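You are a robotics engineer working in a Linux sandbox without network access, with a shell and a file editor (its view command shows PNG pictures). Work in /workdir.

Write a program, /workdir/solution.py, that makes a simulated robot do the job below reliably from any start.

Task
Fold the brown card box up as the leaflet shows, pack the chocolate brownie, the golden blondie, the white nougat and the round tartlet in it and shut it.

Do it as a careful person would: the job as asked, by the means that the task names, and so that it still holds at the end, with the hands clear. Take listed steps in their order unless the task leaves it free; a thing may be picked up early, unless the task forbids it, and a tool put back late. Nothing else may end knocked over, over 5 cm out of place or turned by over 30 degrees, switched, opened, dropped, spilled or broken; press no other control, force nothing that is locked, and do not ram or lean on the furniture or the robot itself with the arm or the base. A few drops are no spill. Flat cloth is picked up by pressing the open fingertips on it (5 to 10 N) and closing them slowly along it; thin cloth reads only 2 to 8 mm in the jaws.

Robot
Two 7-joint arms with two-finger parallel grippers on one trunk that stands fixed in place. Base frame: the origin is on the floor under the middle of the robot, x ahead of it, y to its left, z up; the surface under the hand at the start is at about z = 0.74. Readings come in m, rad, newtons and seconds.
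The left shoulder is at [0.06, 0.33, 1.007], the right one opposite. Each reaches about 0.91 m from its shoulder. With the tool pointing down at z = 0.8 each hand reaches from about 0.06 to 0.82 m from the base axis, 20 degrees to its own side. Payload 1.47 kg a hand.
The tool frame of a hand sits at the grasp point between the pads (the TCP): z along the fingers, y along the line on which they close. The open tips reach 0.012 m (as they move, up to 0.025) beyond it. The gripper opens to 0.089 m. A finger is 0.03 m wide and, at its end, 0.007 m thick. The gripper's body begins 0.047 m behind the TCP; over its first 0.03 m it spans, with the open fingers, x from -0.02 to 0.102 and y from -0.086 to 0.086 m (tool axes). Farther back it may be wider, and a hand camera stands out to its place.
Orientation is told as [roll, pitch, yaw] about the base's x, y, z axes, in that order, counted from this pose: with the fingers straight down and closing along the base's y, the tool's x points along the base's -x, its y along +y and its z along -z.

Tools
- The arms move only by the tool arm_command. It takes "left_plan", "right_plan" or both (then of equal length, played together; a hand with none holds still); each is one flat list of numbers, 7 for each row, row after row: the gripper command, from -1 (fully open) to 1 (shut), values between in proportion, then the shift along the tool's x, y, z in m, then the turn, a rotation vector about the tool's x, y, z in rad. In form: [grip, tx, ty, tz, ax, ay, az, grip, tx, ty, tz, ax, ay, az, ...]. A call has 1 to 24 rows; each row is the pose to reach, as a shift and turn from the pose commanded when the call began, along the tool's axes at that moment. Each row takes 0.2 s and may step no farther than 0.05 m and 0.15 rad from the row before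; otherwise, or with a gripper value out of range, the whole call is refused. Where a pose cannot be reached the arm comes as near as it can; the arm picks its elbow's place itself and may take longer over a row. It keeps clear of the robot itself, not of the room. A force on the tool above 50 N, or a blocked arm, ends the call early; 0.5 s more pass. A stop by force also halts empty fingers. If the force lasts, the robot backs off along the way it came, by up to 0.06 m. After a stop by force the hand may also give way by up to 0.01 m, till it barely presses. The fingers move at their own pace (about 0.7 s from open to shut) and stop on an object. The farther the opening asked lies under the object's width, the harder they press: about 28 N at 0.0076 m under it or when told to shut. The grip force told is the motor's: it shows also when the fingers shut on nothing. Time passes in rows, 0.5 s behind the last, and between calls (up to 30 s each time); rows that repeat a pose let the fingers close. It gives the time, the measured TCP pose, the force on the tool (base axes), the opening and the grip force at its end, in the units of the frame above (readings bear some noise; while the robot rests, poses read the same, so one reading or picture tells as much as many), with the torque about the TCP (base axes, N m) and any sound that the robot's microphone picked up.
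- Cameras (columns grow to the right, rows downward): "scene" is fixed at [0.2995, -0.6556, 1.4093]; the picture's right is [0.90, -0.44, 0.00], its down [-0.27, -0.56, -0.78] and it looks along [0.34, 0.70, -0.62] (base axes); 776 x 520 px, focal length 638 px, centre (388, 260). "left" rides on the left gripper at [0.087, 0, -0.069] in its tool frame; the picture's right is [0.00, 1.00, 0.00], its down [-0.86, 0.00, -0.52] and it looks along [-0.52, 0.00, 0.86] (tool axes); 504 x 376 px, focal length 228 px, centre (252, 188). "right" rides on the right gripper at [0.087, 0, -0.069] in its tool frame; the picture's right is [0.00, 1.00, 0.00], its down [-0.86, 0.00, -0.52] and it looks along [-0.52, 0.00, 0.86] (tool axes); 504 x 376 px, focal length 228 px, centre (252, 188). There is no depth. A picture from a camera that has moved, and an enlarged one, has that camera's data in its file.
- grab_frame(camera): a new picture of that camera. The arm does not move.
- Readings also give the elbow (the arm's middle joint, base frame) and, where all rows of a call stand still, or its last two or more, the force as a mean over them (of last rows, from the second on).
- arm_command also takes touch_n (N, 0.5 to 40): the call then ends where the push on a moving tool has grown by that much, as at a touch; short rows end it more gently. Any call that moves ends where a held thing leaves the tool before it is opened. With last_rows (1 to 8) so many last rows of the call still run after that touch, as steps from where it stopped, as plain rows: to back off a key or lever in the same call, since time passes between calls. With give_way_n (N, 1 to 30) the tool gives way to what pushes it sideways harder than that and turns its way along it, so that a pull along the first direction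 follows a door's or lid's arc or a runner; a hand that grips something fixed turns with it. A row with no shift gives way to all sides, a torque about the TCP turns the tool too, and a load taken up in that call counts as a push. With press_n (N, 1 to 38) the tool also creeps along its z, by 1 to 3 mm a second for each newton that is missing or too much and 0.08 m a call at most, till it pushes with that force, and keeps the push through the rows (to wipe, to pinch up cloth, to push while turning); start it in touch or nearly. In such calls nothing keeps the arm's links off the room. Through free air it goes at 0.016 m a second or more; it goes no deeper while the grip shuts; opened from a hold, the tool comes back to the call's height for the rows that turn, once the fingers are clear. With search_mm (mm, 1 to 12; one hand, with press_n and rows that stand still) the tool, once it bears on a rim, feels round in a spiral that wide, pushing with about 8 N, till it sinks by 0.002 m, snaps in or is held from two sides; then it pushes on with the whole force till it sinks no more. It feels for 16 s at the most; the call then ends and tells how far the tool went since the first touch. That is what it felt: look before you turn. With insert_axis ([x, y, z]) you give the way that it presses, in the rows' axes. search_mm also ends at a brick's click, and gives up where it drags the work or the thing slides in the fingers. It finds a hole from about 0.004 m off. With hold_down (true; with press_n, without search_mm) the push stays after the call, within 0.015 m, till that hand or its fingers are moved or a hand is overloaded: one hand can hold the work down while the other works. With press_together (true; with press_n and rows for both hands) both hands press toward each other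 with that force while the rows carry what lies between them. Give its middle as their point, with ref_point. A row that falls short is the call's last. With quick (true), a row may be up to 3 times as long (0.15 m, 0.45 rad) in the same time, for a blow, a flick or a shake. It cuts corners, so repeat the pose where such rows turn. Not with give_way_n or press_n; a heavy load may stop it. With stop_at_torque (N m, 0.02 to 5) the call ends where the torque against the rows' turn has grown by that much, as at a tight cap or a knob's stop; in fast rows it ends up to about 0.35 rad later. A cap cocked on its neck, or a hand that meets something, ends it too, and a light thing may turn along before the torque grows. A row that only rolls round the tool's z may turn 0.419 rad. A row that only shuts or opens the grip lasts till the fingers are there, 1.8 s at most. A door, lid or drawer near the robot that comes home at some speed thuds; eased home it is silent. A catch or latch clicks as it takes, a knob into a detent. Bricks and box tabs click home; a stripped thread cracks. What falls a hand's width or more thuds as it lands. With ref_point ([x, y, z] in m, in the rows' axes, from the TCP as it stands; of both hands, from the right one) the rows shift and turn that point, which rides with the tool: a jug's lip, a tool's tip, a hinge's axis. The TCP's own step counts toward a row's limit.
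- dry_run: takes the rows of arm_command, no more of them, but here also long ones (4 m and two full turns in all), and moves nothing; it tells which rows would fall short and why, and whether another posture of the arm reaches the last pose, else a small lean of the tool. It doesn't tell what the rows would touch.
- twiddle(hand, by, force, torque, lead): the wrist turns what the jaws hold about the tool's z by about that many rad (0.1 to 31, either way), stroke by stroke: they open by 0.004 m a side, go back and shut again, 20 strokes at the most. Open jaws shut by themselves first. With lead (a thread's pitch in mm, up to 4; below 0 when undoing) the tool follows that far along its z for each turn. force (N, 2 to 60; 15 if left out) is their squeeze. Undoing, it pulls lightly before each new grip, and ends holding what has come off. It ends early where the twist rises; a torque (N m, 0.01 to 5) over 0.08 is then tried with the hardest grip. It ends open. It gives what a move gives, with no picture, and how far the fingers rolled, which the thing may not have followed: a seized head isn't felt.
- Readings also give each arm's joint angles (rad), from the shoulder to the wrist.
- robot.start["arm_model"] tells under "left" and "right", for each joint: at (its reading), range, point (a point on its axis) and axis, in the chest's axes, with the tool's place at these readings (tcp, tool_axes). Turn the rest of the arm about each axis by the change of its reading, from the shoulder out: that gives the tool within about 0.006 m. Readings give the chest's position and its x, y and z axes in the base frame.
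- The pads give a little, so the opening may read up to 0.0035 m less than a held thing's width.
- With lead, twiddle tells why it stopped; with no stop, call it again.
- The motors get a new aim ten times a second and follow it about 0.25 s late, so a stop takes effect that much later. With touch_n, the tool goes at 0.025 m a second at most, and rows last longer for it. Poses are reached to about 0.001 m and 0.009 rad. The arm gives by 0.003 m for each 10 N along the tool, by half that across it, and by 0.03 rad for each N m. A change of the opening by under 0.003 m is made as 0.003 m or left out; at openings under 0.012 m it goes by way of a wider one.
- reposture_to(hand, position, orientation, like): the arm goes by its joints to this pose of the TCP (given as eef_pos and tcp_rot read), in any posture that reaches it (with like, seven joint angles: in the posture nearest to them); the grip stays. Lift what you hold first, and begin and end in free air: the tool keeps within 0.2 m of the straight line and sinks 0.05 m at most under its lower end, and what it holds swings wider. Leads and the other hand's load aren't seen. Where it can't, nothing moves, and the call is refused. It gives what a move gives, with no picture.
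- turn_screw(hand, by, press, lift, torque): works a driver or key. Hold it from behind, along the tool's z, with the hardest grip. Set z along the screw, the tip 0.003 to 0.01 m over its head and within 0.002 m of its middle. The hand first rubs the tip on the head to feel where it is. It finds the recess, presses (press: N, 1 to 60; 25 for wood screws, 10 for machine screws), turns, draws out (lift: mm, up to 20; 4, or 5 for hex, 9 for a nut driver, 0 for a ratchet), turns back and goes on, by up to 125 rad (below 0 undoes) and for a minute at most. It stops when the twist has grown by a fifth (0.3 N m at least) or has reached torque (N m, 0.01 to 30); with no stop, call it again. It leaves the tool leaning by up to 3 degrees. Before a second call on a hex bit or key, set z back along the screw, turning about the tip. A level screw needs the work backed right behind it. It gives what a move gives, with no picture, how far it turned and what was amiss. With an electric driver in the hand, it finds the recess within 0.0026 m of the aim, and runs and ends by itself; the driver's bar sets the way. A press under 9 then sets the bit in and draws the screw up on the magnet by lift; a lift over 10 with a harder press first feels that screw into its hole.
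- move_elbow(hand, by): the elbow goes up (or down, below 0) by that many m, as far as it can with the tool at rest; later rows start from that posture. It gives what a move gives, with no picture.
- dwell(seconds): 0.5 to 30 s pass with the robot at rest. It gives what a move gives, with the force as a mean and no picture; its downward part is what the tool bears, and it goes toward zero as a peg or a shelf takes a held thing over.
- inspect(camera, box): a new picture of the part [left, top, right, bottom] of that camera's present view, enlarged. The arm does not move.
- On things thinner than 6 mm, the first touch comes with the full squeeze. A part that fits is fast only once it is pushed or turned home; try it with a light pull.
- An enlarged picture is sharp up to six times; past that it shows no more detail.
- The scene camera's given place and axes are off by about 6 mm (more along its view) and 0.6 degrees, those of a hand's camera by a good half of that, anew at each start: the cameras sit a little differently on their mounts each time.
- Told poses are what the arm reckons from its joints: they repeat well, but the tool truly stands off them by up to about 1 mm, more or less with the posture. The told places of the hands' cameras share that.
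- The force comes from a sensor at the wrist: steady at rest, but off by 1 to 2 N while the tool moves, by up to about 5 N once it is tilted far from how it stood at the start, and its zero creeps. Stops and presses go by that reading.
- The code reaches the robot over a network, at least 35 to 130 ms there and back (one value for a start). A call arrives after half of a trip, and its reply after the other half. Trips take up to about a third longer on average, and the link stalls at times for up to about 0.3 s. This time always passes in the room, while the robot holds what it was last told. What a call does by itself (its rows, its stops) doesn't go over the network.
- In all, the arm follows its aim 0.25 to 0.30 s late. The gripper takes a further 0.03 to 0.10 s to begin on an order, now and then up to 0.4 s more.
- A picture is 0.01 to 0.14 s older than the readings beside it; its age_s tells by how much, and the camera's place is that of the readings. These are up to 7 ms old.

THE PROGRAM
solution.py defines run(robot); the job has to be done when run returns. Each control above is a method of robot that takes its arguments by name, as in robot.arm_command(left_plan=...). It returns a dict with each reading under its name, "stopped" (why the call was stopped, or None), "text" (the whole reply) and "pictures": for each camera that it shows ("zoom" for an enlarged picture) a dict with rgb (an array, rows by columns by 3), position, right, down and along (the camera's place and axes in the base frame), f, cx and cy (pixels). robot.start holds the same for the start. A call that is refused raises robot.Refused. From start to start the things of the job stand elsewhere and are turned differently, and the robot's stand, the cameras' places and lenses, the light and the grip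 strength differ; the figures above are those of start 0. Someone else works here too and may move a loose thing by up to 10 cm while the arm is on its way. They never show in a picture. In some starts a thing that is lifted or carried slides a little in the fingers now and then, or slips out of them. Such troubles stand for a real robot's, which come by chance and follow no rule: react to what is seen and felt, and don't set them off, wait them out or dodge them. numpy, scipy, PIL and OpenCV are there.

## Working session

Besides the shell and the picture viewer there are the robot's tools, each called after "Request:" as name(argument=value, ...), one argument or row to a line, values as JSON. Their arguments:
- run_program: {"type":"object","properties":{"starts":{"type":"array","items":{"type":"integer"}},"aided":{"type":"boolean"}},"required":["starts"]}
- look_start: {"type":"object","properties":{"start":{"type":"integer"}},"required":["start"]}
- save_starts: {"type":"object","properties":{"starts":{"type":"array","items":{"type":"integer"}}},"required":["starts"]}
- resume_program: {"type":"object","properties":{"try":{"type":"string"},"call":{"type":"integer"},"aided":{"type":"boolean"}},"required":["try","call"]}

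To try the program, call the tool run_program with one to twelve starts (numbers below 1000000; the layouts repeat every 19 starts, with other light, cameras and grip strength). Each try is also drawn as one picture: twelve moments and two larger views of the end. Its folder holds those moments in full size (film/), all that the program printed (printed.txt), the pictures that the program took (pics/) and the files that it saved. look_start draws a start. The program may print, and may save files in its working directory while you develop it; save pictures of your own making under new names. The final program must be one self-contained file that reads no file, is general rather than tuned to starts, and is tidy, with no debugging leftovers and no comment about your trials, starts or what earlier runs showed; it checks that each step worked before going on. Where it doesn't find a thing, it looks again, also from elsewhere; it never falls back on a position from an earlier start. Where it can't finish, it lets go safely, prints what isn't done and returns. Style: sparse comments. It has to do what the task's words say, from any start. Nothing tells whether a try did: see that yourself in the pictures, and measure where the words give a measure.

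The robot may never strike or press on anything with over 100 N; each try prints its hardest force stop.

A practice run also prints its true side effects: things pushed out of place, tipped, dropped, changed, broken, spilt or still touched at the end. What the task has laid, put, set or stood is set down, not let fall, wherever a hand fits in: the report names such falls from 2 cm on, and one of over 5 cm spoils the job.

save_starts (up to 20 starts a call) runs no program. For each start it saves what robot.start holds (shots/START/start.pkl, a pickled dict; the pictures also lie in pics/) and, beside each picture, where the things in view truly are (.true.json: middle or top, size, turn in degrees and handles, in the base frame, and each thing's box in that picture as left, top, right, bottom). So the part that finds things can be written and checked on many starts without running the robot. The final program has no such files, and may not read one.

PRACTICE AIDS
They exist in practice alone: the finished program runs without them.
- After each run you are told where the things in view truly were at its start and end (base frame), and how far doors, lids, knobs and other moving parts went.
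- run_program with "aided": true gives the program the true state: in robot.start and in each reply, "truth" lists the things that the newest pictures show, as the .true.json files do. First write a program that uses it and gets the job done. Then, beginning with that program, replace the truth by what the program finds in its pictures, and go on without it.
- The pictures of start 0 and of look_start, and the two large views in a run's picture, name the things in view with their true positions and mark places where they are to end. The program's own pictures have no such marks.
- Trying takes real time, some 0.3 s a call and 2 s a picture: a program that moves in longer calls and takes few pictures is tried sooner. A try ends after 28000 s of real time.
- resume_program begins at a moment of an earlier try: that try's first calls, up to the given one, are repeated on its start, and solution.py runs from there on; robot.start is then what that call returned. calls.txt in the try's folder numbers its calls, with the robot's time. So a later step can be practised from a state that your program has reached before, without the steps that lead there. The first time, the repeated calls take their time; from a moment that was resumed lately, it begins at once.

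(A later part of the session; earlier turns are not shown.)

Request:
run_program(
  starts=[2,3,5,6,7,10,11,13,14,15,17,18],
  aided=true,
)

```text
start 2: the program ran to its end; ended at 700 s after 387 calls; force stops 0; side effects: none; picture: runs/055_start2/film.png
truly, at the start (base frame, m): brown card box middle [0.539, -0.055, 0.741], turned -86.0 degrees; chocolate brownie middle [0.549, 0.183, 0.76], turned 7.0 degrees; brown card box inside top [0.541, -0.055, 0.743], turned -86.0 degrees; golden blondie middle [0.639, 0.188, 0.76], turned -3.0 degrees; white nougat middle [0.544, 0.273, 0.76], turned 0.0 degrees; round tartlet middle [0.633, 0.278, 0.76], turned 3.0 degrees; brown card box inner wall middle [0.389, -0.064, 0.741], turned to -0.0 degrees (shut 90.0, open 0.0); brown card box wall top middle [0.414, -0.063, 0.741], turned to -0.0 degrees (shut 90.0, open 0.0); brown card box front wall middle [0.44, -0.061, 0.741], turned to -0.0 degrees (shut 90.0, open 0.0); brown card box right front ear middle [0.445, -0.17, 0.741], turned to -0.0 degrees (shut 90.0, open 0.0); brown card box left front ear middle [0.431, 0.048, 0.741], turned to -0.0 degrees (shut 90.0, open 0.0); square board middle [0.591, 0.231, 0.745], turned 3.0 degrees; brown card box right side middle [0.546, -0.164, 0.741], turned to 0.0 degrees (shut 90.0, open 0.0); brown card box left side middle [0.533, 0.054, 0.741], turned to 0.0 degrees (shut 90.0, open 0.0); brown card box back wall middle [0.638, -0.049, 0.741], turned to -0.0 degrees (shut 90.0, open 0.0); brown card box right back ear middle [0.645, -0.158, 0.741], turned to 0.0 degrees (shut 90.0, open 0.0)
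truly, at the end (base frame, m): brown card box inside top [0.472, -0.166, 0.743], turned -105.0 degrees; square board middle [0.591, 0.231, 0.745], turned 3.0 degrees; brown card box right side middle [0.448, -0.249, 0.764], turned to 89.6 degrees (shut 90.0, open 0.0); brown card box right lid wing middle [0.452, -0.246, 0.766], turned to 87.6 degrees (shut 90.0, open 0.0); brown card box lid middle [0.475, -0.167, 0.783], turned to 92.4 degrees (shut 90.0, open 0.0); brown card box left side middle [0.493, -0.082, 0.764], turned to 89.6 degrees (shut 90.0, open 0.0); brown card box left lid wing middle [0.495, -0.086, 0.766], turned to 87.6 degrees (shut 90.0, open 0.0); brown card box wall top middle [0.4, -0.146, 0.787], turned to 79.8 degrees (shut 90.0, open 0.0); brown card box back wall middle [0.544, -0.185, 0.764], turned to 90.3 degrees (shut 90.0, open 0.0); brown card box inner wall middle [0.403, -0.147, 0.766], turned to 99.1 degrees (shut 90.0, open 0.0); brown card box lid flap middle [0.407, -0.148, 0.762], turned to 87.9 degrees (shut 90.0, open 0.0); brown card box front wall middle [0.396, -0.145, 0.764], turned to 89.5 degrees (shut 90.0, open 0.0)
truly, parts that move: brown card box inner wall turns from 90 (shut) to 0 (open) degrees: -0 at the start, -0 to 123.6 on the way, 99.1 at the end; brown card box wall top turns from 90 (shut) to 0 (open) degrees: -0 at the start, -0 to 85.1 on the way, 79.8 at the end; brown card box front wall turns from 90 (shut) to 0 (open) degrees: -0 at the start, -0.1 to 91.2 on the way, 89.5 at the end; brown card box right front ear turns from 90 (shut) to 0 (open) degrees: -0 at the start, -13.5 to 147.8 on the way, 89.6 at the end; brown card box left front ear turns from 90 (shut) to 0 (open) degrees: -0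 at the start, -8.5 to 148.2 on the way, 89.6 at the end; brown card box right side turns from 90 (shut) to 0 (open) degrees: 0 at the start, 0 to 140.9 on the way, 89.6 at the end; brown card box left side turns from 90 (shut) to 0 (open) degrees: 0 at the start, 0 to 138.5 on the way, 89.6 at the end; brown card box back wall turns from 90 (shut) to 0 (open) degrees: -0 at the start, -2.1 to 90.7 on the way, 90.3 at the end
t=700 bw=90 fw=90 iw=99 lbe=94 lfe=90 llw=88 ls=90 lid=92 lf=88 rbe=95 rfe=90 rlw=88 rs=90 wt=80 [33, 37, 13] [-36, 37, 13] [33, -20, 13] [-35, -26, 13]

start 3: the program ran to its end; ended at 726 s after 396 calls; force stops 0; side effects: none; picture: runs/055_start3/film.png
truly, at the start (base frame, m): brown card box middle [0.493, -0.055, 0.741], turned -148.0 degrees; chocolate brownie middle [0.401, 0.326, 0.76], turned -67.0 degrees; brown card box inside top [0.494, -0.056, 0.743], turned -148.0 degrees; golden blondie middle [0.43, 0.241, 0.76], turned -77.0 degrees; white nougat middle [0.486, 0.356, 0.76], turned -74.0 degrees; round tartlet middle [0.515, 0.27, 0.76], turned -71.0 degrees; square board middle [0.458, 0.298, 0.745], turned -71.0 degrees; brown card box front wall middle [0.44, 0.029, 0.741], turned to -0.0 degrees (shut 90.0, open 0.0); brown card box wall top middle [0.426, 0.051, 0.741], turned to -0.0 degrees (shut 90.0, open 0.0); brown card box inner wall middle [0.413, 0.073, 0.741], turned to 0.0 degrees (shut 90.0, open 0.0); brown card box right front ear middle [0.347, -0.027, 0.741], turned to -0.0 degrees (shut 90.0, open 0.0); brown card box right side middle [0.4, -0.113, 0.741], turned to 0.0 degrees (shut 90.0, open 0.0); brown card box left front ear middle [0.531, 0.089, 0.741], turned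 to -0.0 degrees (shut 90.0, open 0.0); brown card box left side middle [0.585, 0.003, 0.741], turned to 0.0 degrees (shut 90.0, open 0.0); brown card box back wall middle [0.546, -0.139, 0.741], turned to -0.0 degrees (shut 90.0, open 0.0); brown card box right back ear middle [0.453, -0.196, 0.741], turned to 0.0 degrees (shut 90.0, open 0.0)
truly, at the end (base frame, m): brown card box inside top [0.472, -0.166, 0.743], turned -105.0 degrees; square board middle [0.458, 0.298, 0.745], turned -71.0 degrees; brown card box right side middle [0.448, -0.249, 0.764], turned to 89.6 degrees (shut 90.0, open 0.0); brown card box right lid wing middle [0.452, -0.246, 0.766], turned to 87.6 degrees (shut 90.0, open 0.0); brown card box right back ear middle [0.524, -0.243, 0.764], turned to 94.3 degrees (shut 90.0, open 0.0); brown card box lid middle [0.475, -0.167, 0.783], turned to 92.5 degrees (shut 90.0, open 0.0); brown card box left side middle [0.492, -0.081, 0.764], turned to 89.6 degrees (shut 90.0, open 0.0); brown card box left lid wing middle [0.494, -0.086, 0.766], turned to 87.6 degrees (shut 90.0, open 0.0); brown card box wall top middle [0.399, -0.147, 0.787], turned to 86.0 degrees (shut 90.0, open 0.0); brown card box back wall middle [0.544, -0.185, 0.764], turned to 90.1 degrees (shut 90.0, open 0.0); brown card box inner wall middle [0.403, -0.148, 0.765], turned to 93.1 degrees (shut 90.0, open 0.0); brown card box lid flap middle [0.406, -0.149, 0.762], turned to 87.8 degrees (shut 90.0, open 0.0); brown card box front wall middle [0.396, -0.146, 0.764], turned to 89.4 degrees (shut 90.0, open 0.0); yellow prep bowl middle [0.646, -0.763, 0.764], turned 90.0 degrees
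truly, parts that move: brown card box front wall turns from 90 (shut) to 0 (open) degrees: -0 at the start, -0.1 to 92.2 on the way, 89.4 at the end; brown card box wall top turns from 90 (shut) to 0 (open) degrees: -0 at the start, -0 to 91.1 on the way, 86 at the end; brown card box inner wall turns from 90 (shut) to 0 (open) degrees: 0 at the start, 0 to 125 on the way, 93.1 at the end; brown card box right front ear turns from 90 (shut) to 0 (open) degrees: -0 at the start, -13.5 to 148.6 on the way, 89.6 at the end; brown card box right side turns from 90 (shut) to 0 (open) degrees: 0 at the start, 0 to 140.9 on the way, 89.6 at the end; brown card box left front ear turns from 90 (shut) to 0 (open) degrees: -0 at the start, -11 to 147.9 on the way, 89.6 at the end; brown card box left side turns from 90 (shut) to 0 (open) degrees: 0 at the start, 0 to 139.7 on the way, 89.6 at the end; brown card box back wall turns from 90 (shut) to 0 (open) degrees: -0 at the start, -2.1 to 90.7 on the way, 90.1 at the end
t=726 bw=90 fw=89 iw=93 lbe=94 lfe=90 llw=88 ls=90 lid=92 lf=88 rbe=94 rfe=90 rlw=88 rs=90 wt=86 [35, 37, 13] [-34, 34, 13] [35, -23, 13] [-33, -29, 13]

start 5: the program ran to its end; ended at 788 s after 431 calls; force stops 0; side effects: none; picture: runs/055_start5/film.png
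truly, at the start (base frame, m): brown card box middle [0.587, -0.106, 0.741], turned 179.0 degrees; chocolate brownie middle [0.61, 0.195, 0.76], turned 34.0 degrees; brown card box inside top [0.587, -0.107, 0.743], turned 179.0 degrees; golden blondie middle [0.688, 0.24, 0.76], turned 24.0 degrees; white nougat middle [0.565, 0.273, 0.76], turned 27.0 degrees; round tartlet middle [0.642, 0.318, 0.76], turned 30.0 degrees; square board middle [0.626, 0.256, 0.745], turned 30.0 degrees; brown card box right side middle [0.477, -0.104, 0.741], turned to 0.0 degrees (shut 90.0, open 0.0); brown card box right front ear middle [0.479, -0.003, 0.741], turned to -0.0 degrees (shut 90.0, open 0.0); brown card box right back ear middle [0.477, -0.203, 0.741], turned to 0.0 degrees (shut 90.0, open 0.0); brown card box inner wall middle [0.588, 0.045, 0.741], turned to 0.0 degrees (shut 90.0, open 0.0); brown card box right lid wing middle [0.485, -0.301, 0.741], turned to 0.0 degrees (shut 90.0, open 0.0); brown card box front wall middle [0.588, -0.006, 0.741], turned to -0.0 degrees (shut 90.0, open 0.0); brown card box back wall middle [0.585, -0.205, 0.741], turned to -0.0 degrees (shut 90.0, open 0.0); brown card box wall top middle [0.588, 0.019, 0.741], turned to -0.0 degrees (shut 90.0, open 0.0); brown card box lid middle [0.584, -0.299, 0.741], turned to 0.0 degrees (shut 90.0, open 0.0)
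truly, at the end (base frame, m): brown card box inside top [0.476, -0.164, 0.743], turned -104.0 degrees; brown card box right side middle [0.453, -0.248, 0.764], turned to 89.7 degrees (shut 90.0, open 0.0); square board middle [0.626, 0.256, 0.745], turned 30.0 degrees; brown card box right lid wing middle [0.457, -0.245, 0.766], turned to 87.6 degrees (shut 90.0, open 0.0); brown card box right back ear middle [0.528, -0.241, 0.764], turned to 94.8 degrees (shut 90.0, open 0.0); brown card box left side middle [0.496, -0.08, 0.764], turned to 89.7 degrees (shut 90.0, open 0.0); brown card box lid middle [0.479, -0.165, 0.783], turned to 93.0 degrees (shut 90.0, open 0.0); brown card box left lid wing middle [0.498, -0.084, 0.766], turned to 87.6 degrees (shut 90.0, open 0.0); brown card box wall top middle [0.403, -0.145, 0.787], turned to 86.3 degrees (shut 90.0, open 0.0); brown card box back wall middle [0.549, -0.183, 0.764], turned to 89.7 degrees (shut 90.0, open 0.0); brown card box inner wall middle [0.407, -0.146, 0.765], turned to 92.7 degrees (shut 90.0, open 0.0); brown card box lid flap middle [0.41, -0.147, 0.762], turned to 87.2 degrees (shut 90.0, open 0.0); brown card box front wall middle [0.4, -0.145, 0.764], turned to 89.4 degrees (shut 90.0, open 0.0)
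truly, parts that move: brown card box right side turns from 90 (shut) to 0 (open) degrees: 0 at the start, 0 to 141.3 on the way, 89.7 at the end; brown card box right front ear turns from 90 (shut) to 0 (open) degrees: -0 at the start, -14.3 to 149.6 on the way, 89.6 at the end; brown card box right back ear turns from 90 (shut) to 0 (open) degrees: 0 at the start, -14.3 to 161 on the way, 94.8 at the end; brown card box inner wall turns from 90 (shut) to 0 (open) degrees: 0 at the start, 0 to 123.5 on the way, 92.7 at the end; brown card box right lid wing turns from 90 (shut) to 0 (open) degrees: 0 at the start, 0 to 94.7 on the way, 87.6 at the end; brown card box front wall turns from 90 (shut) to 0 (open) degrees: -0 at the start, -0.1 to 92.2 on the way, 89.4 at the end; brown card box back wall turns from 90 (shut) to 0 (open) degrees: -0 at the start, -2.1 to 90.7 on the way, 89.7 at the end; brown card box wall top turns from 90 (shut) to 0 (open) degrees: -0 at the start, -0 to 90.7 on the way, 86.3 at the end
t=788 bw=90 fw=89 iw=93 lbe=95 lfe=90 llw=88 ls=90 lid=93 lf=87 rbe=95 rfe=90 rlw=88 rs=90 wt=86 [34, 36, 13] [-34, 33, 13] [33, -26, 13] [-33, -27, 13]

start 6: the program ran to its end; ended at 699 s after 428 calls; force stops 0; side effects: none; picture: runs/055_start6/film.png
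truly, at the start (base frame, m): brown card box middle [0.559, -0.205, 0.741], turned 149.0 degrees; chocolate brownie middle [0.738, 0.231, 0.76], turned 142.0 degrees; brown card box inside top [0.558, -0.206, 0.743], turned 149.0 degrees; golden blondie middle [0.672, 0.292, 0.76], turned 132.0 degrees; white nougat middle [0.678, 0.165, 0.76], turned 135.0 degrees; round tartlet middle [0.611, 0.225, 0.76], turned 138.0 degrees; square board middle [0.675, 0.228, 0.745], turned 138.0 degrees; brown card box right side middle [0.465, -0.149, 0.741], turned to 0.0 degrees (shut 90.0, open 0.0); brown card box right back ear middle [0.415, -0.233, 0.741], turned to 0.0 degrees (shut 90.0, open 0.0); brown card box right front ear middle [0.518, -0.061, 0.741], turned to -0.0 degrees (shut 90.0, open 0.0); brown card box back wall middle [0.508, -0.29, 0.741], turned to -0.0 degrees (shut 90.0, open 0.0); brown card box front wall middle [0.61, -0.12, 0.741], turned to -0.0 degrees (shut 90.0, open 0.0); brown card box right lid wing middle [0.373, -0.322, 0.741], turned to 0.0 degrees (shut 90.0, open 0.0); brown card box wall top middle [0.623, -0.097, 0.741], turned to -0.0 degrees (shut 90.0, open 0.0); brown card box inner wall middle [0.637, -0.076, 0.741], turned to 0.0 degrees (shut 90.0, open 0.0); brown card box lid middle [0.46, -0.371, 0.741], turned to -0.0 degrees (shut 90.0, open 0.0)
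truly, at the end (base frame, m): brown card box middle [0.495, -0.17, 0.741], turned -105.0 degrees; chocolate brownie middle [0.712, 0.247, 0.76], turned 140.0 degrees; brown card box inside top [0.497, -0.17, 0.743], turned -105.0 degrees; golden blondie middle [0.672, 0.292, 0.76], turned 132.0 degrees; white nougat middle [0.678, 0.165, 0.76], turned 135.0 degrees; round tartlet middle [0.611, 0.225, 0.76], turned 138.0 degrees; square board middle [0.675, 0.228, 0.745], turned 138.0 degrees; brown card box left lid wing middle [0.674, -0.121, 0.827], turned to 54.0 degrees (shut 90.0, open 0.0); brown card box left side middle [0.517, -0.086, 0.764], turned to 88.9 degrees (shut 90.0, open 0.0); brown card box right lid wing middle [0.628, -0.299, 0.828], turned to 54.5 degrees (shut 90.0, open 0.0); brown card box left back ear middle [0.579, -0.128, 0.764], turned to 95.4 degrees (shut 90.0, open 0.0)
truly, parts that move: brown card box right side turns from 90 (shut) to 0 (open) degrees: 0 at the start, 0 to 141 on the way, 88.9 at the end; brown card box right back ear turns from 90 (shut) to 0 (open) degrees: 0 at the start, -13.7 to 161.1 on the way, 94.9 at the end; brown card box right front ear turns from 90 (shut) to 0 (open) degrees: -0 at the start, -13.8 to 148.1 on the way, 89.6 at the end; brown card box back wall turns from 90 (shut) to 0 (open) degrees: -0 at the start, -2.1 to 46.9 on the way, 39 at the end; brown card box front wall turns from 90 (shut) to 0 (open) degrees: -0 at the start, -0.1 to 92.6 on the way, 89.5 at the end; brown card box right lid wing turns from 90 (shut) to 0 (open) degrees: 0 at the start, 0 to 95.1 on the way, 54.5 at the end; brown card box wall top turns from 90 (shut) to 0 (open) degrees: -0 at the start, -0.1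 to 83.5 on the way, 78.6 at the end; brown card box inner wall turns from 90 (shut) to 0 (open) degrees: 0 at the start, 0 to 123.6 on the way, 100.3 at the end
Not done: packing the chocolate brownie (the fingers do not get round the chocolate brownie) and what follows it.
t=699 bw=39 fw=90 iw=100 lbe=95 lfe=90 llw=54 ls=89 lf=69 rbe=95 rfe=90 rlw=54 rs=89 wt=79 [-457, 104, 20] [-490, 54, 20] [-369, 92, 20] [-410, 12, 20]

start 7: the program ran to its end; ended at 780 s after 423 calls; force stops 0; side effects: none; picture: runs/055_start7/film.png
truly, at the start (base frame, m): brown card box middle [0.46, -0.278, 0.741], turned 177.0 degrees; chocolate brownie middle [0.597, 0.132, 0.76], turned 130.0 degrees; brown card box inside top [0.46, -0.279, 0.743], turned 177.0 degrees; golden blondie middle [0.544, 0.205, 0.76], turned 120.0 degrees; white nougat middle [0.525, 0.079, 0.76], turned 123.0 degrees; round tartlet middle [0.472, 0.152, 0.76], turned 126.0 degrees; square board middle [0.534, 0.142, 0.745], turned 126.0 degrees; brown card box back wall middle [0.454, -0.377, 0.741], turned to -0.0 degrees (shut 90.0, open 0.0); brown card box left side middle [0.569, -0.284, 0.741], turned to 0.0 degrees (shut 90.0, open 0.0); brown card box front wall middle [0.466, -0.179, 0.741], turned to -0.0 degrees (shut 90.0, open 0.0); brown card box right side middle [0.351, -0.271, 0.741], turned to 0.0 degrees (shut 90.0, open 0.0); brown card box left back ear middle [0.563, -0.383, 0.741], turned to 0.0 degrees (shut 90.0, open 0.0); brown card box right back ear middle [0.345, -0.37, 0.741], turned to 0.0 degrees (shut 90.0, open 0.0); brown card box wall top middle [0.468, -0.153, 0.741], turned to -0.0 degrees (shut 90.0, open 0.0); brown card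 box left front ear middle [0.575, -0.183, 0.741], turned to -0.0 degrees (shut 90.0, open 0.0); brown card box right front ear middle [0.357, -0.17, 0.741], turned to -0.0 degrees (shut 90.0, open 0.0)
truly, at the end (base frame, m): brown card box inside top [0.471, -0.164, 0.743], turned -105.0 degrees; square board middle [0.534, 0.142, 0.745], turned 126.0 degrees; brown card box right side middle [0.447, -0.247, 0.764], turned to 89.7 degrees (shut 90.0, open 0.0); brown card box right lid wing middle [0.45, -0.244, 0.766], turned to 87.6 degrees (shut 90.0, open 0.0); brown card box right back ear middle [0.521, -0.241, 0.764], turned to 95.7 degrees (shut 90.0, open 0.0); brown card box left side middle [0.492, -0.08, 0.764], turned to 89.7 degrees (shut 90.0, open 0.0); brown card box lid middle [0.474, -0.165, 0.783], turned to 92.4 degrees (shut 90.0, open 0.0); brown card box left lid wing middle [0.494, -0.084, 0.766], turned to 87.6 degrees (shut 90.0, open 0.0); brown card box wall top middle [0.399, -0.144, 0.787], turned to 84.7 degrees (shut 90.0, open 0.0); brown card box back wall middle [0.543, -0.184, 0.764], turned to 90.3 degrees (shut 90.0, open 0.0); brown card box inner wall middle [0.402, -0.145, 0.765], turned to 94.4 degrees (shut 90.0, open 0.0); brown card box lid flap middle [0.406, -0.146, 0.762], turned to 87.9 degrees (shut 90.0, open 0.0); brown card box front wall middle [0.395, -0.143, 0.764], turned to 89.4 degrees (shut 90.0, open 0.0)
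truly, parts that move: brown card box back wall turns from 90 (shut) to 0 (open) degrees: -0 at the start, -2.1 to 90.7 on the way, 90.3 at the end; brown card box left side turns from 90 (shut) to 0 (open) degrees: 0 at the start, 0 to 138.5 on the way, 89.7 at the end; brown card box front wall turns from 90 (shut) to 0 (open) degrees: -0 at the start, -0.1 to 91.8 on the way, 89.4 at the end; brown card box right side turns from 90 (shut) to 0 (open) degrees: 0 at the start, 0 to 141.9 on the way, 89.7 at the end; brown card box left back ear turns from 90 (shut) to 0 (open) degrees: 0 at the start, -8.6 to 162.1 on the way, 95.7 at the end; brown card box right back ear turns from 90 (shut) to 0 (open) degrees: 0 at the start, -16.3 to 162.9 on the way, 95.7 at the end; brown card box wall top turns from 90 (shut) to 0 (open) degrees: -0 at the start, -0.1 to 89.8 on the way, 84.7 at the end; brown card box left front ear turns from 90 (shut) to 0 (open) degrees: -0 at the start, -8.6 to 148 on the way, 89.6 at the end
t=780 bw=90 fw=89 iw=94 lbe=96 lfe=90 llw=88 ls=90 lid=92 lf=88 rbe=96 rfe=90 rlw=88 rs=90 wt=85 [35, 36, 13] [-35, 37, 13] [35, -23, 13] [-33, -28, 13]

start 10: the program ran to its end; ended at 805 s after 430 calls; force stops 0; side effects: none; picture: runs/055_start10/film.png
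truly, at the start (base frame, m): brown card box middle [0.623, -0.272, 0.741], turned -155.0 degrees; chocolate brownie middle [0.675, 0.223, 0.76], turned 173.0 degrees; brown card box inside top [0.624, -0.273, 0.743], turned -155.0 degrees; golden blondie middle [0.587, 0.24, 0.76], turned 163.0 degrees; white nougat middle [0.659, 0.135, 0.76], turned 166.0 degrees; round tartlet middle [0.57, 0.151, 0.76], turned 169.0 degrees; square board middle [0.623, 0.187, 0.745], turned 169.0 degrees; brown card box right front ear middle [0.482, -0.225, 0.741], turned to -0.0 degrees (shut 90.0, open 0.0); brown card box inner wall middle [0.56, -0.135, 0.741], turned to 0.0 degrees (shut 90.0, open 0.0); brown card box wall top middle [0.571, -0.158, 0.741], turned to -0.0 degrees (shut 90.0, open 0.0); brown card box front wall middle [0.582, -0.181, 0.741], turned to -0.0 degrees (shut 90.0, open 0.0); brown card box right side middle [0.524, -0.317, 0.741], turned to 0.0 degrees (shut 90.0, open 0.0); brown card box left front ear middle [0.68, -0.134, 0.741], turned to -0.0 degrees (shut 90.0, open 0.0); brown card box right back ear middle [0.566, -0.407, 0.741], turned to 0.0 degrees (shut 90.0, open 0.0); brown card box left side middle [0.722, -0.226, 0.741], turned to 0.0 degrees (shut 90.0, open 0.0); brown card box back wall middle [0.665, -0.362, 0.741], turned to -0.0 degrees (shut 90.0, open 0.0)
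truly, at the end (base frame, m): brown card box inside top [0.513, -0.167, 0.743], turned -105.0 degrees; square board middle [0.623, 0.187, 0.745], turned 169.0 degrees; brown card box right side middle [0.489, -0.25, 0.764], turned to 89.7 degrees (shut 90.0, open 0.0); brown card box right lid wing middle [0.493, -0.247, 0.766], turned to 87.6 degrees (shut 90.0, open 0.0); brown card box lid middle [0.516, -0.167, 0.783], turned to 92.6 degrees (shut 90.0, open 0.0); brown card box left side middle [0.534, -0.082, 0.764], turned to 89.6 degrees (shut 90.0, open 0.0); brown card box wall top middle [0.44, -0.147, 0.787], turned to 84.8 degrees (shut 90.0, open 0.0); brown card box left lid wing middle [0.536, -0.087, 0.766], turned to 87.6 degrees (shut 90.0, open 0.0); brown card box inner wall middle [0.444, -0.148, 0.765], turned to 94.2 degrees (shut 90.0, open 0.0); brown card box lid flap middle [0.448, -0.149, 0.762], turned to 87.7 degrees (shut 90.0, open 0.0); brown card box front wall middle [0.437, -0.146, 0.764], turned to 89.4 degrees (shut 90.0, open 0.0); brown card box back wall middle [0.585, -0.186, 0.764], turned to 90.1 degrees (shut 90.0, open 0.0)
truly, parts that move: brown card box right front ear turns from 90 (shut) to 0 (open) degrees: -0 at the start, -10.8 to 148.8 on the way, 89.6 at the end; brown card box inner wall turns from 90 (shut) to 0 (open) degrees: 0 at the start, 0 to 124.1 on the way, 94.2 at the end; brown card box wall top turns from 90 (shut) to 0 (open) degrees: -0 at the start, -0 to 90 on the way, 84.8 at the end; brown card box front wall turns from 90 (shut) to 0 (open) degrees: -0 at the start, -0.1 to 92.5 on the way, 89.4 at the end; brown card box right side turns from 90 (shut) to 0 (open) degrees: 0 at the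 start, 0 to 139.6 on the way, 89.7 at the end; brown card box left front ear turns from 90 (shut) to 0 (open) degrees: -0 at the start, -11.2 to 147.6 on the way, 89.6 at the end; brown card box right back ear turns from 90 (shut) to 0 (open) degrees: 0 at the start, -10.7 to 160.9 on the way, 94.8 at the end; brown card box left side turns from 90 (shut) to 0 (open) degrees: 0 at the start, 0 to 139.8 on the way, 89.6 at the end
t=805 bw=90 fw=89 iw=94 lbe=93 lfe=90 llw=88 ls=90 lid=93 lf=88 rbe=95 rfe=90 rlw=88 rs=90 wt=85 [35, 36, 13] [-35, 38, 13] [34, -23, 13] [-34, -25, 13]

start 11: the program ran to its end; ended at 692 s after 379 calls; force stops 0; side effects: none; picture: runs/055_start11/film.png
truly, at the start (base frame, m): brown card box middle [0.436, -0.214, 0.741], turned -126.0 degrees; chocolate brownie middle [0.378, 0.179, 0.76], turned -58.0 degrees; brown card box inside top [0.438, -0.215, 0.743], turned -126.0 degrees; golden blondie middle [0.42, 0.099, 0.76], turned -68.0 degrees; white nougat middle [0.457, 0.221, 0.76], turned -65.0 degrees; round tartlet middle [0.499, 0.142, 0.76], turned -62.0 degrees; brown card box back wall middle [0.516, -0.273, 0.741], turned to -0.0 degrees (shut 90.0, open 0.0); brown card box left side middle [0.501, -0.126, 0.741], turned to 0.0 degrees (shut 90.0, open 0.0); brown card box left back ear middle [0.58, -0.185, 0.741], turned to 0.0 degrees (shut 90.0, open 0.0); square board middle [0.439, 0.16, 0.745], turned -62.0 degrees; brown card box front wall middle [0.356, -0.156, 0.741], turned to -0.0 degrees (shut 90.0, open 0.0); brown card box right side middle [0.372, -0.303, 0.741], turned to 0.0 degrees (shut 90.0, open 0.0); brown card box right back ear middle [0.452, -0.361, 0.741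], turned to 0.0 degrees (shut 90.0, open 0.0); brown card box left front ear middle [0.418, -0.066, 0.741], turned to -0.0 degrees (shut 90.0, open 0.0); brown card box wall top middle [0.335, -0.141, 0.741], turned to -0.0 degrees (shut 90.0, open 0.0); brown card box lid middle [0.592, -0.328, 0.741], turned to 0.0 degrees (shut 90.0, open 0.0)
truly, at the end (base frame, m): brown card box inside top [0.418, -0.166, 0.743], turned -105.0 degrees; square board middle [0.439, 0.16, 0.745], turned -62.0 degrees; brown card box right side middle [0.393, -0.249, 0.764], turned to 89.7 degrees (shut 90.0, open 0.0); brown card box right lid wing middle [0.397, -0.246, 0.766], turned to 87.6 degrees (shut 90.0, open 0.0); brown card box lid middle [0.421, -0.167, 0.783], turned to 92.7 degrees (shut 90.0, open 0.0); brown card box left side middle [0.439, -0.082, 0.764], turned to 89.7 degrees (shut 90.0, open 0.0); brown card box back wall middle [0.49, -0.186, 0.764], turned to 90.0 degrees (shut 90.0, open 0.0); brown card box left lid wing middle [0.441, -0.087, 0.766], turned to 87.6 degrees (shut 90.0, open 0.0); brown card box wall top middle [0.345, -0.146, 0.787], turned to 85.5 degrees (shut 90.0, open 0.0); brown card box inner wall middle [0.349, -0.147, 0.765], turned to 93.5 degrees (shut 90.0, open 0.0); brown card box lid flap middle [0.352, -0.148, 0.762], turned to 87.6 degrees (shut 90.0, open 0.0); brown card box front wall middle [0.342, -0.145, 0.764], turned to 89.4 degrees (shut 90.0, open 0.0)
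truly, parts that move: brown card box back wall turns from 90 (shut) to 0 (open) degrees: -0 at the start, -0.9 to 90.7 on the way, 90 at the end; brown card box left side turns from 90 (shut) to 0 (open) degrees: 0 at the start, 0 to 138.7 on the way, 89.7 at the end; brown card box left back ear turns from 90 (shut) to 0 (open) degrees: 0 at the start, -9 to 161 on the way, 95.4 at the end; brown card box front wall turns from 90 (shut) to 0 (open) degrees: -0 at the start, -0.1 to 90.8 on the way, 89.4 at the end; brown card box right side turns from 90 (shut) to 0 (open) degrees: 0 at the start, 0 to 146.1 on the way, 89.7 at the end; brown card box right back ear turns from 90 (shut) to 0 (open) degrees: 0 at the start, -27.8 to 164.1 on the way, 96.5 at the end; brown card box left front ear turns from 90 (shut) to 0 (open) degrees: -0 at the start, -9 to 148.2 on the way, 89.6 at the end; brown card box wall top turns from 90 (shut) to 0 (open) degrees: -0 at the start, -0.1 to 90.1 on the way, 85.5 at the end
t=692 bw=90 fw=89 iw=94 lbe=95 lfe=90 llw=88 ls=90 lid=93 lf=88 rbe=96 rfe=90 rlw=88 rs=90 wt=86 [35, 38, 13] [-34, 38, 13] [35, -21, 13] [-32, -25, 13]

start 13: the program ran to its end; ended at 711 s after 400 calls; force stops 1, the hardest at 50 N; side effects: none; picture: runs/055_start13/film.png
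truly, at the start (base frame, m): brown card box middle [0.437, -0.13, 0.741], turned -73.0 degrees; chocolate brownie middle [0.457, 0.206, 0.76], turned -108.0 degrees; brown card box inside top [0.439, -0.129, 0.743], turned -73.0 degrees; golden blondie middle [0.423, 0.123, 0.76], turned -118.0 degrees; white nougat middle [0.54, 0.172, 0.76], turned -115.0 degrees; round tartlet middle [0.506, 0.089, 0.76], turned -112.0 degrees; brown card box right back ear middle [0.563, -0.206, 0.741], turned to 0.0 degrees (shut 90.0, open 0.0); brown card box right lid wing middle [0.653, -0.169, 0.741], turned to 0.0 degrees (shut 90.0, open 0.0); brown card box right side middle [0.468, -0.234, 0.741], turned to 0.0 degrees (shut 90.0, open 0.0); brown card box back wall middle [0.532, -0.102, 0.741], turned to -0.0 degrees (shut 90.0, open 0.0); brown card box lid middle [0.622, -0.075, 0.741], turned to 0.0 degrees (shut 90.0, open 0.0); square board middle [0.481, 0.147, 0.745], turned -112.0 degrees; brown card box lid flap middle [0.708, -0.049, 0.741], turned to 0.0 degrees (shut 90.0, open 0.0); brown card box right front ear middle [0.371, -0.263, 0.741], turned to -0.0 degrees (shut 90.0, open 0.0); brown card box left back ear middle [0.501, 0.003, 0.741], turned to 0.0 degrees (shut 90.0, open 0.0); brown card box left lid wing middle [0.597, 0.021, 0.741], turned to 0.0 degrees (shut 90.0, open 0.0)
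truly, at the end (base frame, m): brown card box inside top [0.422, -0.165, 0.743], turned -106.0 degrees; square board middle [0.481, 0.147, 0.745], turned -112.0 degrees; brown card box right side middle [0.397, -0.248, 0.764], turned to 89.7 degrees (shut 90.0, open 0.0); brown card box right lid wing middle [0.401, -0.245, 0.766], turned to 87.6 degrees (shut 90.0, open 0.0); brown card box lid middle [0.425, -0.166, 0.783], turned to 92.6 degrees (shut 90.0, open 0.0); brown card box left side middle [0.444, -0.081, 0.764], turned to 89.7 degrees (shut 90.0, open 0.0); brown card box left lid wing middle [0.446, -0.086, 0.766], turned to 87.6 degrees (shut 90.0, open 0.0); brown card box back wall middle [0.494, -0.185, 0.764], turned to 90.0 degrees (shut 90.0, open 0.0); brown card box wall top middle [0.35, -0.144, 0.787], turned to 85.3 degrees (shut 90.0, open 0.0); brown card box inner wall middle [0.353, -0.145, 0.765], turned to 93.7 degrees (shut 90.0, open 0.0); brown card box lid flap middle [0.357, -0.146, 0.762], turned to 87.6 degrees (shut 90.0, open 0.0); brown card box front wall middle [0.347, -0.144, 0.764], turned to 89.4 degrees (shut 90.0, open 0.0)
truly, parts that move: brown card box right back ear turns from 90 (shut) to 0 (open) degrees: 0 at the start, -21.8 to 163.9 on the way, 95 at the end; brown card box right lid wing turns from 90 (shut) to 0 (open) degrees: 0 at the start, 0 to 94.5 on the way, 87.6 at the end; brown card box right side turns from 90 (shut) to 0 (open) degrees: 0 at the start, 0 to 143.9 on the way, 89.7 at the end; brown card box back wall turns from 90 (shut) to 0 (open) degrees: -0 at the start, -2.1 to 90.7 on the way, 90 at the end; brown card box lid turns from 90 (shut) to 0 (open) degrees: 0 at the start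, -1.8 to 92.6 on the way, 92.6 at the end; brown card box lid flap turns from 90 (shut) to 0 (open) degrees: 0 at the start, 0 to 121.2 on the way, 87.6 at the end; brown card box right front ear turns from 90 (shut) to 0 (open) degrees: -0 at the start, -21.8 to 148.9 on the way, 89.6 at the end; brown card box left back ear turns from 90 (shut) to 0 (open) degrees: 0 at the start, -10.7 to 163.4 on the way, 95.7 at the end
t=711 bw=90 fw=89 iw=94 lbe=96 lfe=90 llw=88 ls=90 lid=93 lf=88 rbe=95 rfe=90 rlw=88 rs=90 wt=85 [32, 35, 13] [-35, 35, 13] [34, -24, 13] [-35, -28, 13]

start 14: the program ran to its end; ended at 817 s after 458 calls; force stops 0; side effects: none; picture: runs/055_start14/film.png
truly, at the start (base frame, m): brown card box middle [0.544, -0.246, 0.741], turned -114.0 degrees; chocolate brownie middle [0.568, 0.078, 0.76], turned 75.0 degrees; brown card box inside top [0.546, -0.247, 0.743], turned -114.0 degrees; golden blondie middle [0.597, 0.164, 0.76], turned 65.0 degrees; white nougat middle [0.483, 0.107, 0.76], turned 68.0 degrees; round tartlet middle [0.511, 0.193, 0.76], turned 71.0 degrees; brown card box right side middle [0.5, -0.346, 0.741], turned to 0.0 degrees (shut 90.0, open 0.0); brown card box right front ear middle [0.407, -0.305, 0.741], turned to -0.0 degrees (shut 90.0, open 0.0); brown card box front wall middle [0.454, -0.206, 0.741], turned to -0.0 degrees (shut 90.0, open 0.0); square board middle [0.54, 0.136, 0.745], turned 71.0 degrees; brown card box wall top middle [0.43, -0.196, 0.741], turned to -0.0 degrees (shut 90.0, open 0.0); brown card box inner wall middle [0.407, -0.185, 0.741], turned to 0.0 degrees (shut 90.0, open 0.0); brown card box right back ear middle [0.59, -0.386, 0.741], turned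 to 0.0 degrees (shut 90.0, open 0.0); brown card box back wall middle [0.635, -0.287, 0.741], turned to -0.0 degrees (shut 90.0, open 0.0); brown card box left side middle [0.589, -0.147, 0.741], turned to 0.0 degrees (shut 90.0, open 0.0); brown card box left front ear middle [0.496, -0.106, 0.741], turned to -0.0 degrees (shut 90.0, open 0.0)
truly, at the end (base frame, m): brown card box inside top [0.471, -0.164, 0.743], turned -105.0 degrees; square board middle [0.54, 0.136, 0.745], turned 71.0 degrees; brown card box right side middle [0.447, -0.247, 0.764], turned to 89.7 degrees (shut 90.0, open 0.0); brown card box right lid wing middle [0.451, -0.244, 0.766], turned to 87.6 degrees (shut 90.0, open 0.0); brown card box right back ear middle [0.522, -0.241, 0.764], turned to 95.0 degrees (shut 90.0, open 0.0); brown card box left side middle [0.491, -0.08, 0.764], turned to 89.6 degrees (shut 90.0, open 0.0); brown card box lid middle [0.474, -0.165, 0.783], turned to 92.9 degrees (shut 90.0, open 0.0); brown card box left lid wing middle [0.493, -0.084, 0.766], turned to 87.6 degrees (shut 90.0, open 0.0); brown card box wall top middle [0.398, -0.145, 0.787], turned to 84.9 degrees (shut 90.0, open 0.0); brown card box back wall middle [0.543, -0.183, 0.764], turned to 89.8 degrees (shut 90.0, open 0.0); brown card box inner wall middle [0.402, -0.146, 0.765], turned to 94.2 degrees (shut 90.0, open 0.0); brown card box lid flap middle [0.405, -0.147, 0.762], turned to 87.2 degrees (shut 90.0, open 0.0); brown card box front wall middle [0.395, -0.144, 0.764], turned to 89.4 degrees (shut 90.0, open 0.0)
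truly, parts that move: brown card box right side turns from 90 (shut) to 0 (open) degrees: 0 at the start, 0 to 142 on the way, 89.7 at the end; brown card box right front ear turns from 90 (shut) to 0 (open) degrees: -0 at the start, -16.6 to 148.2 on the way, 89.6 at the end; brown card box front wall turns from 90 (shut) to 0 (open) degrees: -0 at the start, -0.1 to 92 on the way, 89.4 at the end; brown card box wall top turns from 90 (shut) to 0 (open) degrees: -0 at the start, -0 to 89.8 on the way, 84.9 at the end; brown card box inner wall turns from 90 (shut) to 0 (open) degrees: 0 at the start, 0 to 124.3 on the way, 94.2 at the end; brown card box right back ear turns from 90 (shut) to 0 (open) degrees: 0 at the start, -16.6 to 161.2 on the way, 95 at the end; brown card box back wall turns from 90 (shut) to 0 (open) degrees: -0 at the start, -2.1 to 90.6 on the way, 89.8 at the end; brown card box left side turns from 90 (shut) to 0 (open) degrees: 0 at the start, 0 to 139.1 on the way, 89.6 at the end
t=817 bw=90 fw=89 iw=94 lbe=93 lfe=90 llw=88 ls=90 lid=93 lf=87 rbe=95 rfe=90 rlw=88 rs=90 wt=85 [34, 29, 13] [-35, 27, 13] [33, -31, 13] [-34, -35, 13]

start 15: the program ran to its end; ended at 722 s after 396 calls; force stops 0; side effects: nougat broken; picture: runs/055_start15/film.png
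truly, at the start (base frame, m): brown card box middle [0.529, -0.219, 0.741], turned -150.0 degrees; chocolate brownie middle [0.577, 0.079, 0.76], turned 67.0 degrees; brown card box inside top [0.53, -0.22, 0.743], turned -150.0 degrees; golden blondie middle [0.618, 0.159, 0.76], turned 57.0 degrees; white nougat middle [0.497, 0.119, 0.76], turned 60.0 degrees; round tartlet middle [0.537, 0.2, 0.76], turned 63.0 degrees; brown card box right front ear middle [0.384, -0.186, 0.741], turned to -0.0 degrees (shut 90.0, open 0.0); brown card box front wall middle [0.479, -0.133, 0.741], turned to -0.0 degrees (shut 90.0, open 0.0); brown card box wall top middle [0.466, -0.111, 0.741], turned to -0.0 degrees (shut 90.0, open 0.0); brown card box inner wall middle [0.453, -0.089, 0.741], turned to 0.0 degrees (shut 90.0, open 0.0); brown card box right side middle [0.435, -0.274, 0.741], turned to 0.0 degrees (shut 90.0, open 0.0); square board middle [0.557, 0.139, 0.745], turned 63.0 degrees; brown card box left front ear middle [0.572, -0.076, 0.741], turned to -0.0 degrees (shut 90.0, open 0.0); brown card box left side middle [0.624, -0.164, 0.741], turned to 0.0 degrees (shut 90.0, open 0.0); brown card box right back ear middle [0.485, -0.359, 0.741], turned to 0.0 degrees (shut 90.0, open 0.0); brown card box back wall middle [0.579, -0.305, 0.741], turned to -0.0 degrees (shut 90.0, open 0.0)
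truly, at the end (base frame, m): brown card box inside top [0.406, -0.165, 0.743], turned -104.0 degrees; square board middle [0.557, 0.139, 0.745], turned 63.0 degrees; brown card box right side middle [0.384, -0.248, 0.764], turned to 89.6 degrees (shut 90.0, open 0.0); brown card box right lid wing middle [0.387, -0.245, 0.766], turned to 87.6 degrees (shut 90.0, open 0.0); brown card box left side middle [0.426, -0.08, 0.764], turned to 89.7 degrees (shut 90.0, open 0.0); brown card box lid middle [0.409, -0.165, 0.783], turned to 92.5 degrees (shut 90.0, open 0.0); brown card box left lid wing middle [0.428, -0.085, 0.766], turned to 87.6 degrees (shut 90.0, open 0.0); brown card box back wall middle [0.479, -0.183, 0.764], turned to 90.2 degrees (shut 90.0, open 0.0); brown card box wall top middle [0.333, -0.146, 0.787], turned to 85.0 degrees (shut 90.0, open 0.0); brown card box inner wall middle [0.337, -0.147, 0.765], turned to 94.0 degrees (shut 90.0, open 0.0); brown card box lid flap middle [0.34, -0.148, 0.762], turned to 87.8 degrees (shut 90.0, open 0.0); brown card box front wall middle [0.33, -0.145, 0.764], turned to 89.4 degrees (shut 90.0, open 0.0)
truly, parts that move: brown card box right front ear turns from 90 (shut) to 0 (open) degrees: -0 at the start, -17.3 to 148.6 on the way, 89.6 at the end; brown card box front wall turns from 90 (shut) to 0 (open) degrees: -0 at the start, -0.1 to 91.9 on the way, 89.4 at the end; brown card box wall top turns from 90 (shut) to 0 (open) degrees: -0 at the start, -0 to 89.9 on the way, 85 at the end; brown card box inner wall turns from 90 (shut) to 0 (open) degrees: 0 at the start, 0 to 123.9 on the way, 94 at the end; brown card box right side turns from 90 (shut) to 0 (open) degrees: 0 at the start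, 0 to 142.2 on the way, 89.6 at the end; brown card box left front ear turns from 90 (shut) to 0 (open) degrees: -0 at the start, -9.8 to 148.2 on the way, 89.6 at the end; brown card box left side turns from 90 (shut) to 0 (open) degrees: 0 at the start, 0 to 139.1 on the way, 89.7 at the end; brown card box right back ear turns from 90 (shut) to 0 (open) degrees: 0 at the start, -17.3 to 160.6 on the way, 94 at the end
t=722 bw=90 fw=89 iw=94 lbe=95 lfe=90 llw=88 ls=90 lid=92 lf=88 rbe=94 rfe=90 rlw=88 rs=90 wt=85 [35, 36, 13] [-35, 37, 13] [35, -23, 13] [-33, -26, 13]

start 17: the program ran to its end; ended at 739 s after 408 calls; force stops 0; side effects: none; picture: runs/055_start17/film.png
truly, at the start (base frame, m): brown card box middle [0.605, -0.15, 0.741], turned -121.0 degrees; chocolate brownie middle [0.739, 0.14, 0.76], turned 128.0 degrees; brown card box inside top [0.606, -0.151, 0.743], turned -121.0 degrees; golden blondie middle [0.69, 0.215, 0.76], turned 118.0 degrees; white nougat middle [0.664, 0.09, 0.76], turned 121.0 degrees; round tartlet middle [0.615, 0.165, 0.76], turned 124.0 degrees; brown card box right front ear middle [0.462, -0.192, 0.741], turned to -0.0 degrees (shut 90.0, open 0.0); brown card box wall top middle [0.497, -0.086, 0.741], turned to -0.0 degrees (shut 90.0, open 0.0); brown card box inner wall middle [0.475, -0.074, 0.741], turned to 0.0 degrees (shut 90.0, open 0.0); brown card box front wall middle [0.519, -0.1, 0.741], turned to -0.0 degrees (shut 90.0, open 0.0); brown card box right side middle [0.549, -0.244, 0.741], turned to 0.0 degrees (shut 90.0, open 0.0); brown card box left front ear middle [0.572, -0.004, 0.741], turned to -0.0 degrees (shut 90.0, open 0.0); brown card box right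 back ear middle [0.634, -0.294, 0.741], turned to 0.0 degrees (shut 90.0, open 0.0); square board middle [0.677, 0.152, 0.745], turned 124.0 degrees; brown card box back wall middle [0.69, -0.201, 0.741], turned to -0.0 degrees (shut 90.0, open 0.0); brown card box left side middle [0.66, -0.056, 0.741], turned to 0.0 degrees (shut 90.0, open 0.0)
truly, at the end (base frame, m): brown card box inside top [0.473, -0.166, 0.743], turned -105.0 degrees; brown card box right side middle [0.449, -0.249, 0.764], turned to 89.7 degrees (shut 90.0, open 0.0); brown card box right lid wing middle [0.453, -0.246, 0.766], turned to 87.6 degrees (shut 90.0, open 0.0); brown card box right back ear middle [0.524, -0.243, 0.764], turned to 96.4 degrees (shut 90.0, open 0.0); square board middle [0.677, 0.152, 0.745], turned 124.0 degrees; brown card box lid middle [0.476, -0.167, 0.783], turned to 92.6 degrees (shut 90.0, open 0.0); brown card box left side middle [0.494, -0.082, 0.764], turned to 89.5 degrees (shut 90.0, open 0.0); brown card box left lid wing middle [0.496, -0.086, 0.766], turned to 87.6 degrees (shut 90.0, open 0.0); brown card box wall top middle [0.401, -0.147, 0.787], turned to 78.4 degrees (shut 90.0, open 0.0); brown card box back wall middle [0.545, -0.185, 0.764], turned to 90.1 degrees (shut 90.0, open 0.0); brown card box inner wall middle [0.404, -0.148, 0.766], turned to 100.5 degrees (shut 90.0, open 0.0); brown card box lid flap middle [0.408, -0.148, 0.762], turned to 87.7 degrees (shut 90.0, open 0.0); brown card box front wall middle [0.397, -0.146, 0.764], turned to 89.5 degrees (shut 90.0, open 0.0)
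truly, parts that move: brown card box right front ear turns from 90 (shut) to 0 (open) degrees: -0 at the start, -14.1 to 148.7 on the way, 89.6 at the end; brown card box wall top turns from 90 (shut) to 0 (open) degrees: -0 at the start, -0 to 83.4 on the way, 78.4 at the end; brown card box inner wall turns from 90 (shut) to 0 (open) degrees: 0 at the start, 0 to 123.7 on the way, 100.5 at the end; brown card box front wall turns from 90 (shut) to 0 (open) degrees: -0 at the start, -0.1 to 92.2 on the way, 89.5 at the end; brown card box right side turns from 90 (shut) to 0 (open) degrees: 0 at the start, 0 to 141.2 on the way, 89.7 at the end; brown card box left front ear turns from 90 (shut) to 0 (open) degrees: -0 at the start, -9.6 to 149.6 on the way, 89.6 at the end; brown card box right back ear turns from 90 (shut) to 0 (open) degrees: 0 at the start, -14.1 to 163.6 on the way, 96.4 at the end; brown card box back wall turns from 90 (shut) to 0 (open) degrees: -0 at the start, -2.1 to 90.6 on the way, 90.1 at the end
t=738 bw=90 fw=90 iw=100 lbe=91 lfe=90 llw=88 ls=90 lid=93 lf=88 rbe=96 rfe=90 rlw=88 rs=90 wt=78 [31, 35, 13] [-35, 35, 13] [34, -25, 13] [-34, -28, 13]

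start 18: the program ran to its end; ended at 767 s after 417 calls; force stops 0; side effects: blondie broken; picture: runs/055_start18/film.png
truly, at the start (base frame, m): brown card box middle [0.471, -0.279, 0.741], turned -80.0 degrees; chocolate brownie middle [0.401, 0.172, 0.76], turned -8.0 degrees; brown card box inside top [0.473, -0.279, 0.743], turned -80.0 degrees; golden blondie middle [0.489, 0.153, 0.76], turned -18.0 degrees; white nougat middle [0.419, 0.26, 0.76], turned -15.0 degrees; round tartlet middle [0.507, 0.241, 0.76], turned -12.0 degrees; brown card box left side middle [0.452, -0.172, 0.741], turned to 0.0 degrees (shut 90.0, open 0.0); brown card box left front ear middle [0.352, -0.19, 0.741], turned to -0.0 degrees (shut 90.0, open 0.0); square board middle [0.454, 0.207, 0.745], turned -12.0 degrees; brown card box left back ear middle [0.55, -0.155, 0.741], turned to 0.0 degrees (shut 90.0, open 0.0); brown card box front wall middle [0.374, -0.297, 0.741], turned to -0.0 degrees (shut 90.0, open 0.0); brown card box wall top middle [0.348, -0.301, 0.741], turned to -0.0 degrees (shut 90.0, open 0.0); brown card box back wall middle [0.569, -0.262, 0.741], turned to -0.0 degrees (shut 90.0, open 0.0); brown card box inner wall middle [0.323, -0.305, 0.741], turned to -0.0 degrees (shut 90.0, open 0.0); brown card box left lid wing middle [0.647, -0.148, 0.741], turned to 0.0 degrees (shut 90.0, open 0.0); brown card box right side middle [0.49, -0.387, 0.741], turned to 0.0 degrees (shut 90.0, open 0.0)
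truly, at the end (base frame, m): brown card box inside top [0.472, -0.164, 0.743], turned -105.0 degrees; square board middle [0.454, 0.207, 0.745], turned -12.0 degrees; brown card box right side middle [0.448, -0.248, 0.764], turned to 89.7 degrees (shut 90.0, open 0.0); brown card box right lid wing middle [0.452, -0.245, 0.766], turned to 87.6 degrees (shut 90.0, open 0.0); brown card box right back ear middle [0.523, -0.241, 0.764], turned to 95.1 degrees (shut 90.0, open 0.0); brown card box lid middle [0.475, -0.165, 0.783], turned to 92.7 degrees (shut 90.0, open 0.0); brown card box left side middle [0.492, -0.08, 0.764], turned to 89.7 degrees (shut 90.0, open 0.0); brown card box left lid wing middle [0.494, -0.085, 0.766], turned to 87.6 degrees (shut 90.0, open 0.0); brown card box wall top middle [0.399, -0.145, 0.787], turned to 85.6 degrees (shut 90.0, open 0.0); brown card box back wall middle [0.544, -0.183, 0.764], turned to 90.0 degrees (shut 90.0, open 0.0); brown card box inner wall middle [0.403, -0.146, 0.765], turned to 93.5 degrees (shut 90.0, open 0.0); brown card box lid flap middle [0.406, -0.147, 0.762], turned to 87.5 degrees (shut 90.0, open 0.0); brown card box front wall middle [0.396, -0.144, 0.764], turned to 89.4 degrees (shut 90.0, open 0.0)
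truly, parts that move: brown card box left side turns from 90 (shut) to 0 (open) degrees: 0 at the start, 0 to 139.6 on the way, 89.7 at the end; brown card box left front ear turns from 90 (shut) to 0 (open) degrees: -0 at the start, -10.7 to 148.4 on the way, 89.6 at the end; brown card box left back ear turns from 90 (shut) to 0 (open) degrees: 0 at the start, -10.7 to 161.9 on the way, 95.1 at the end; brown card box front wall turns from 90 (shut) to 0 (open) degrees: -0 at the start, -0.1 to 91.8 on the way, 89.4 at the end; brown card box wall top turns from 90 (shut) to 0 (open) degrees: -0 at the start, -0 to 90.6 on the way, 85.6 at the end; brown card box back wall turns from 90 (shut) to 0 (open) degrees: -0 at the start, -2.1 to 90.7 on the way, 90 at the end; brown card box inner wall turns from 90 (shut) to 0 (open) degrees: -0 at the start, -0 to 125.9 on the way, 93.5 at the end; brown card box left lid wing turns from 90 (shut) to 0 (open) degrees: 0 at the start, 0 to 98.8 on the way, 87.6 at the end
t=767 bw=90 fw=89 iw=94 lbe=95 lfe=90 llw=88 ls=90 lid=93 lf=88 rbe=95 rfe=90 rlw=88 rs=90 wt=86 [35, 36, 13] [-33, 41, 13] [35, -23, 13] [-33, -26, 13]
```

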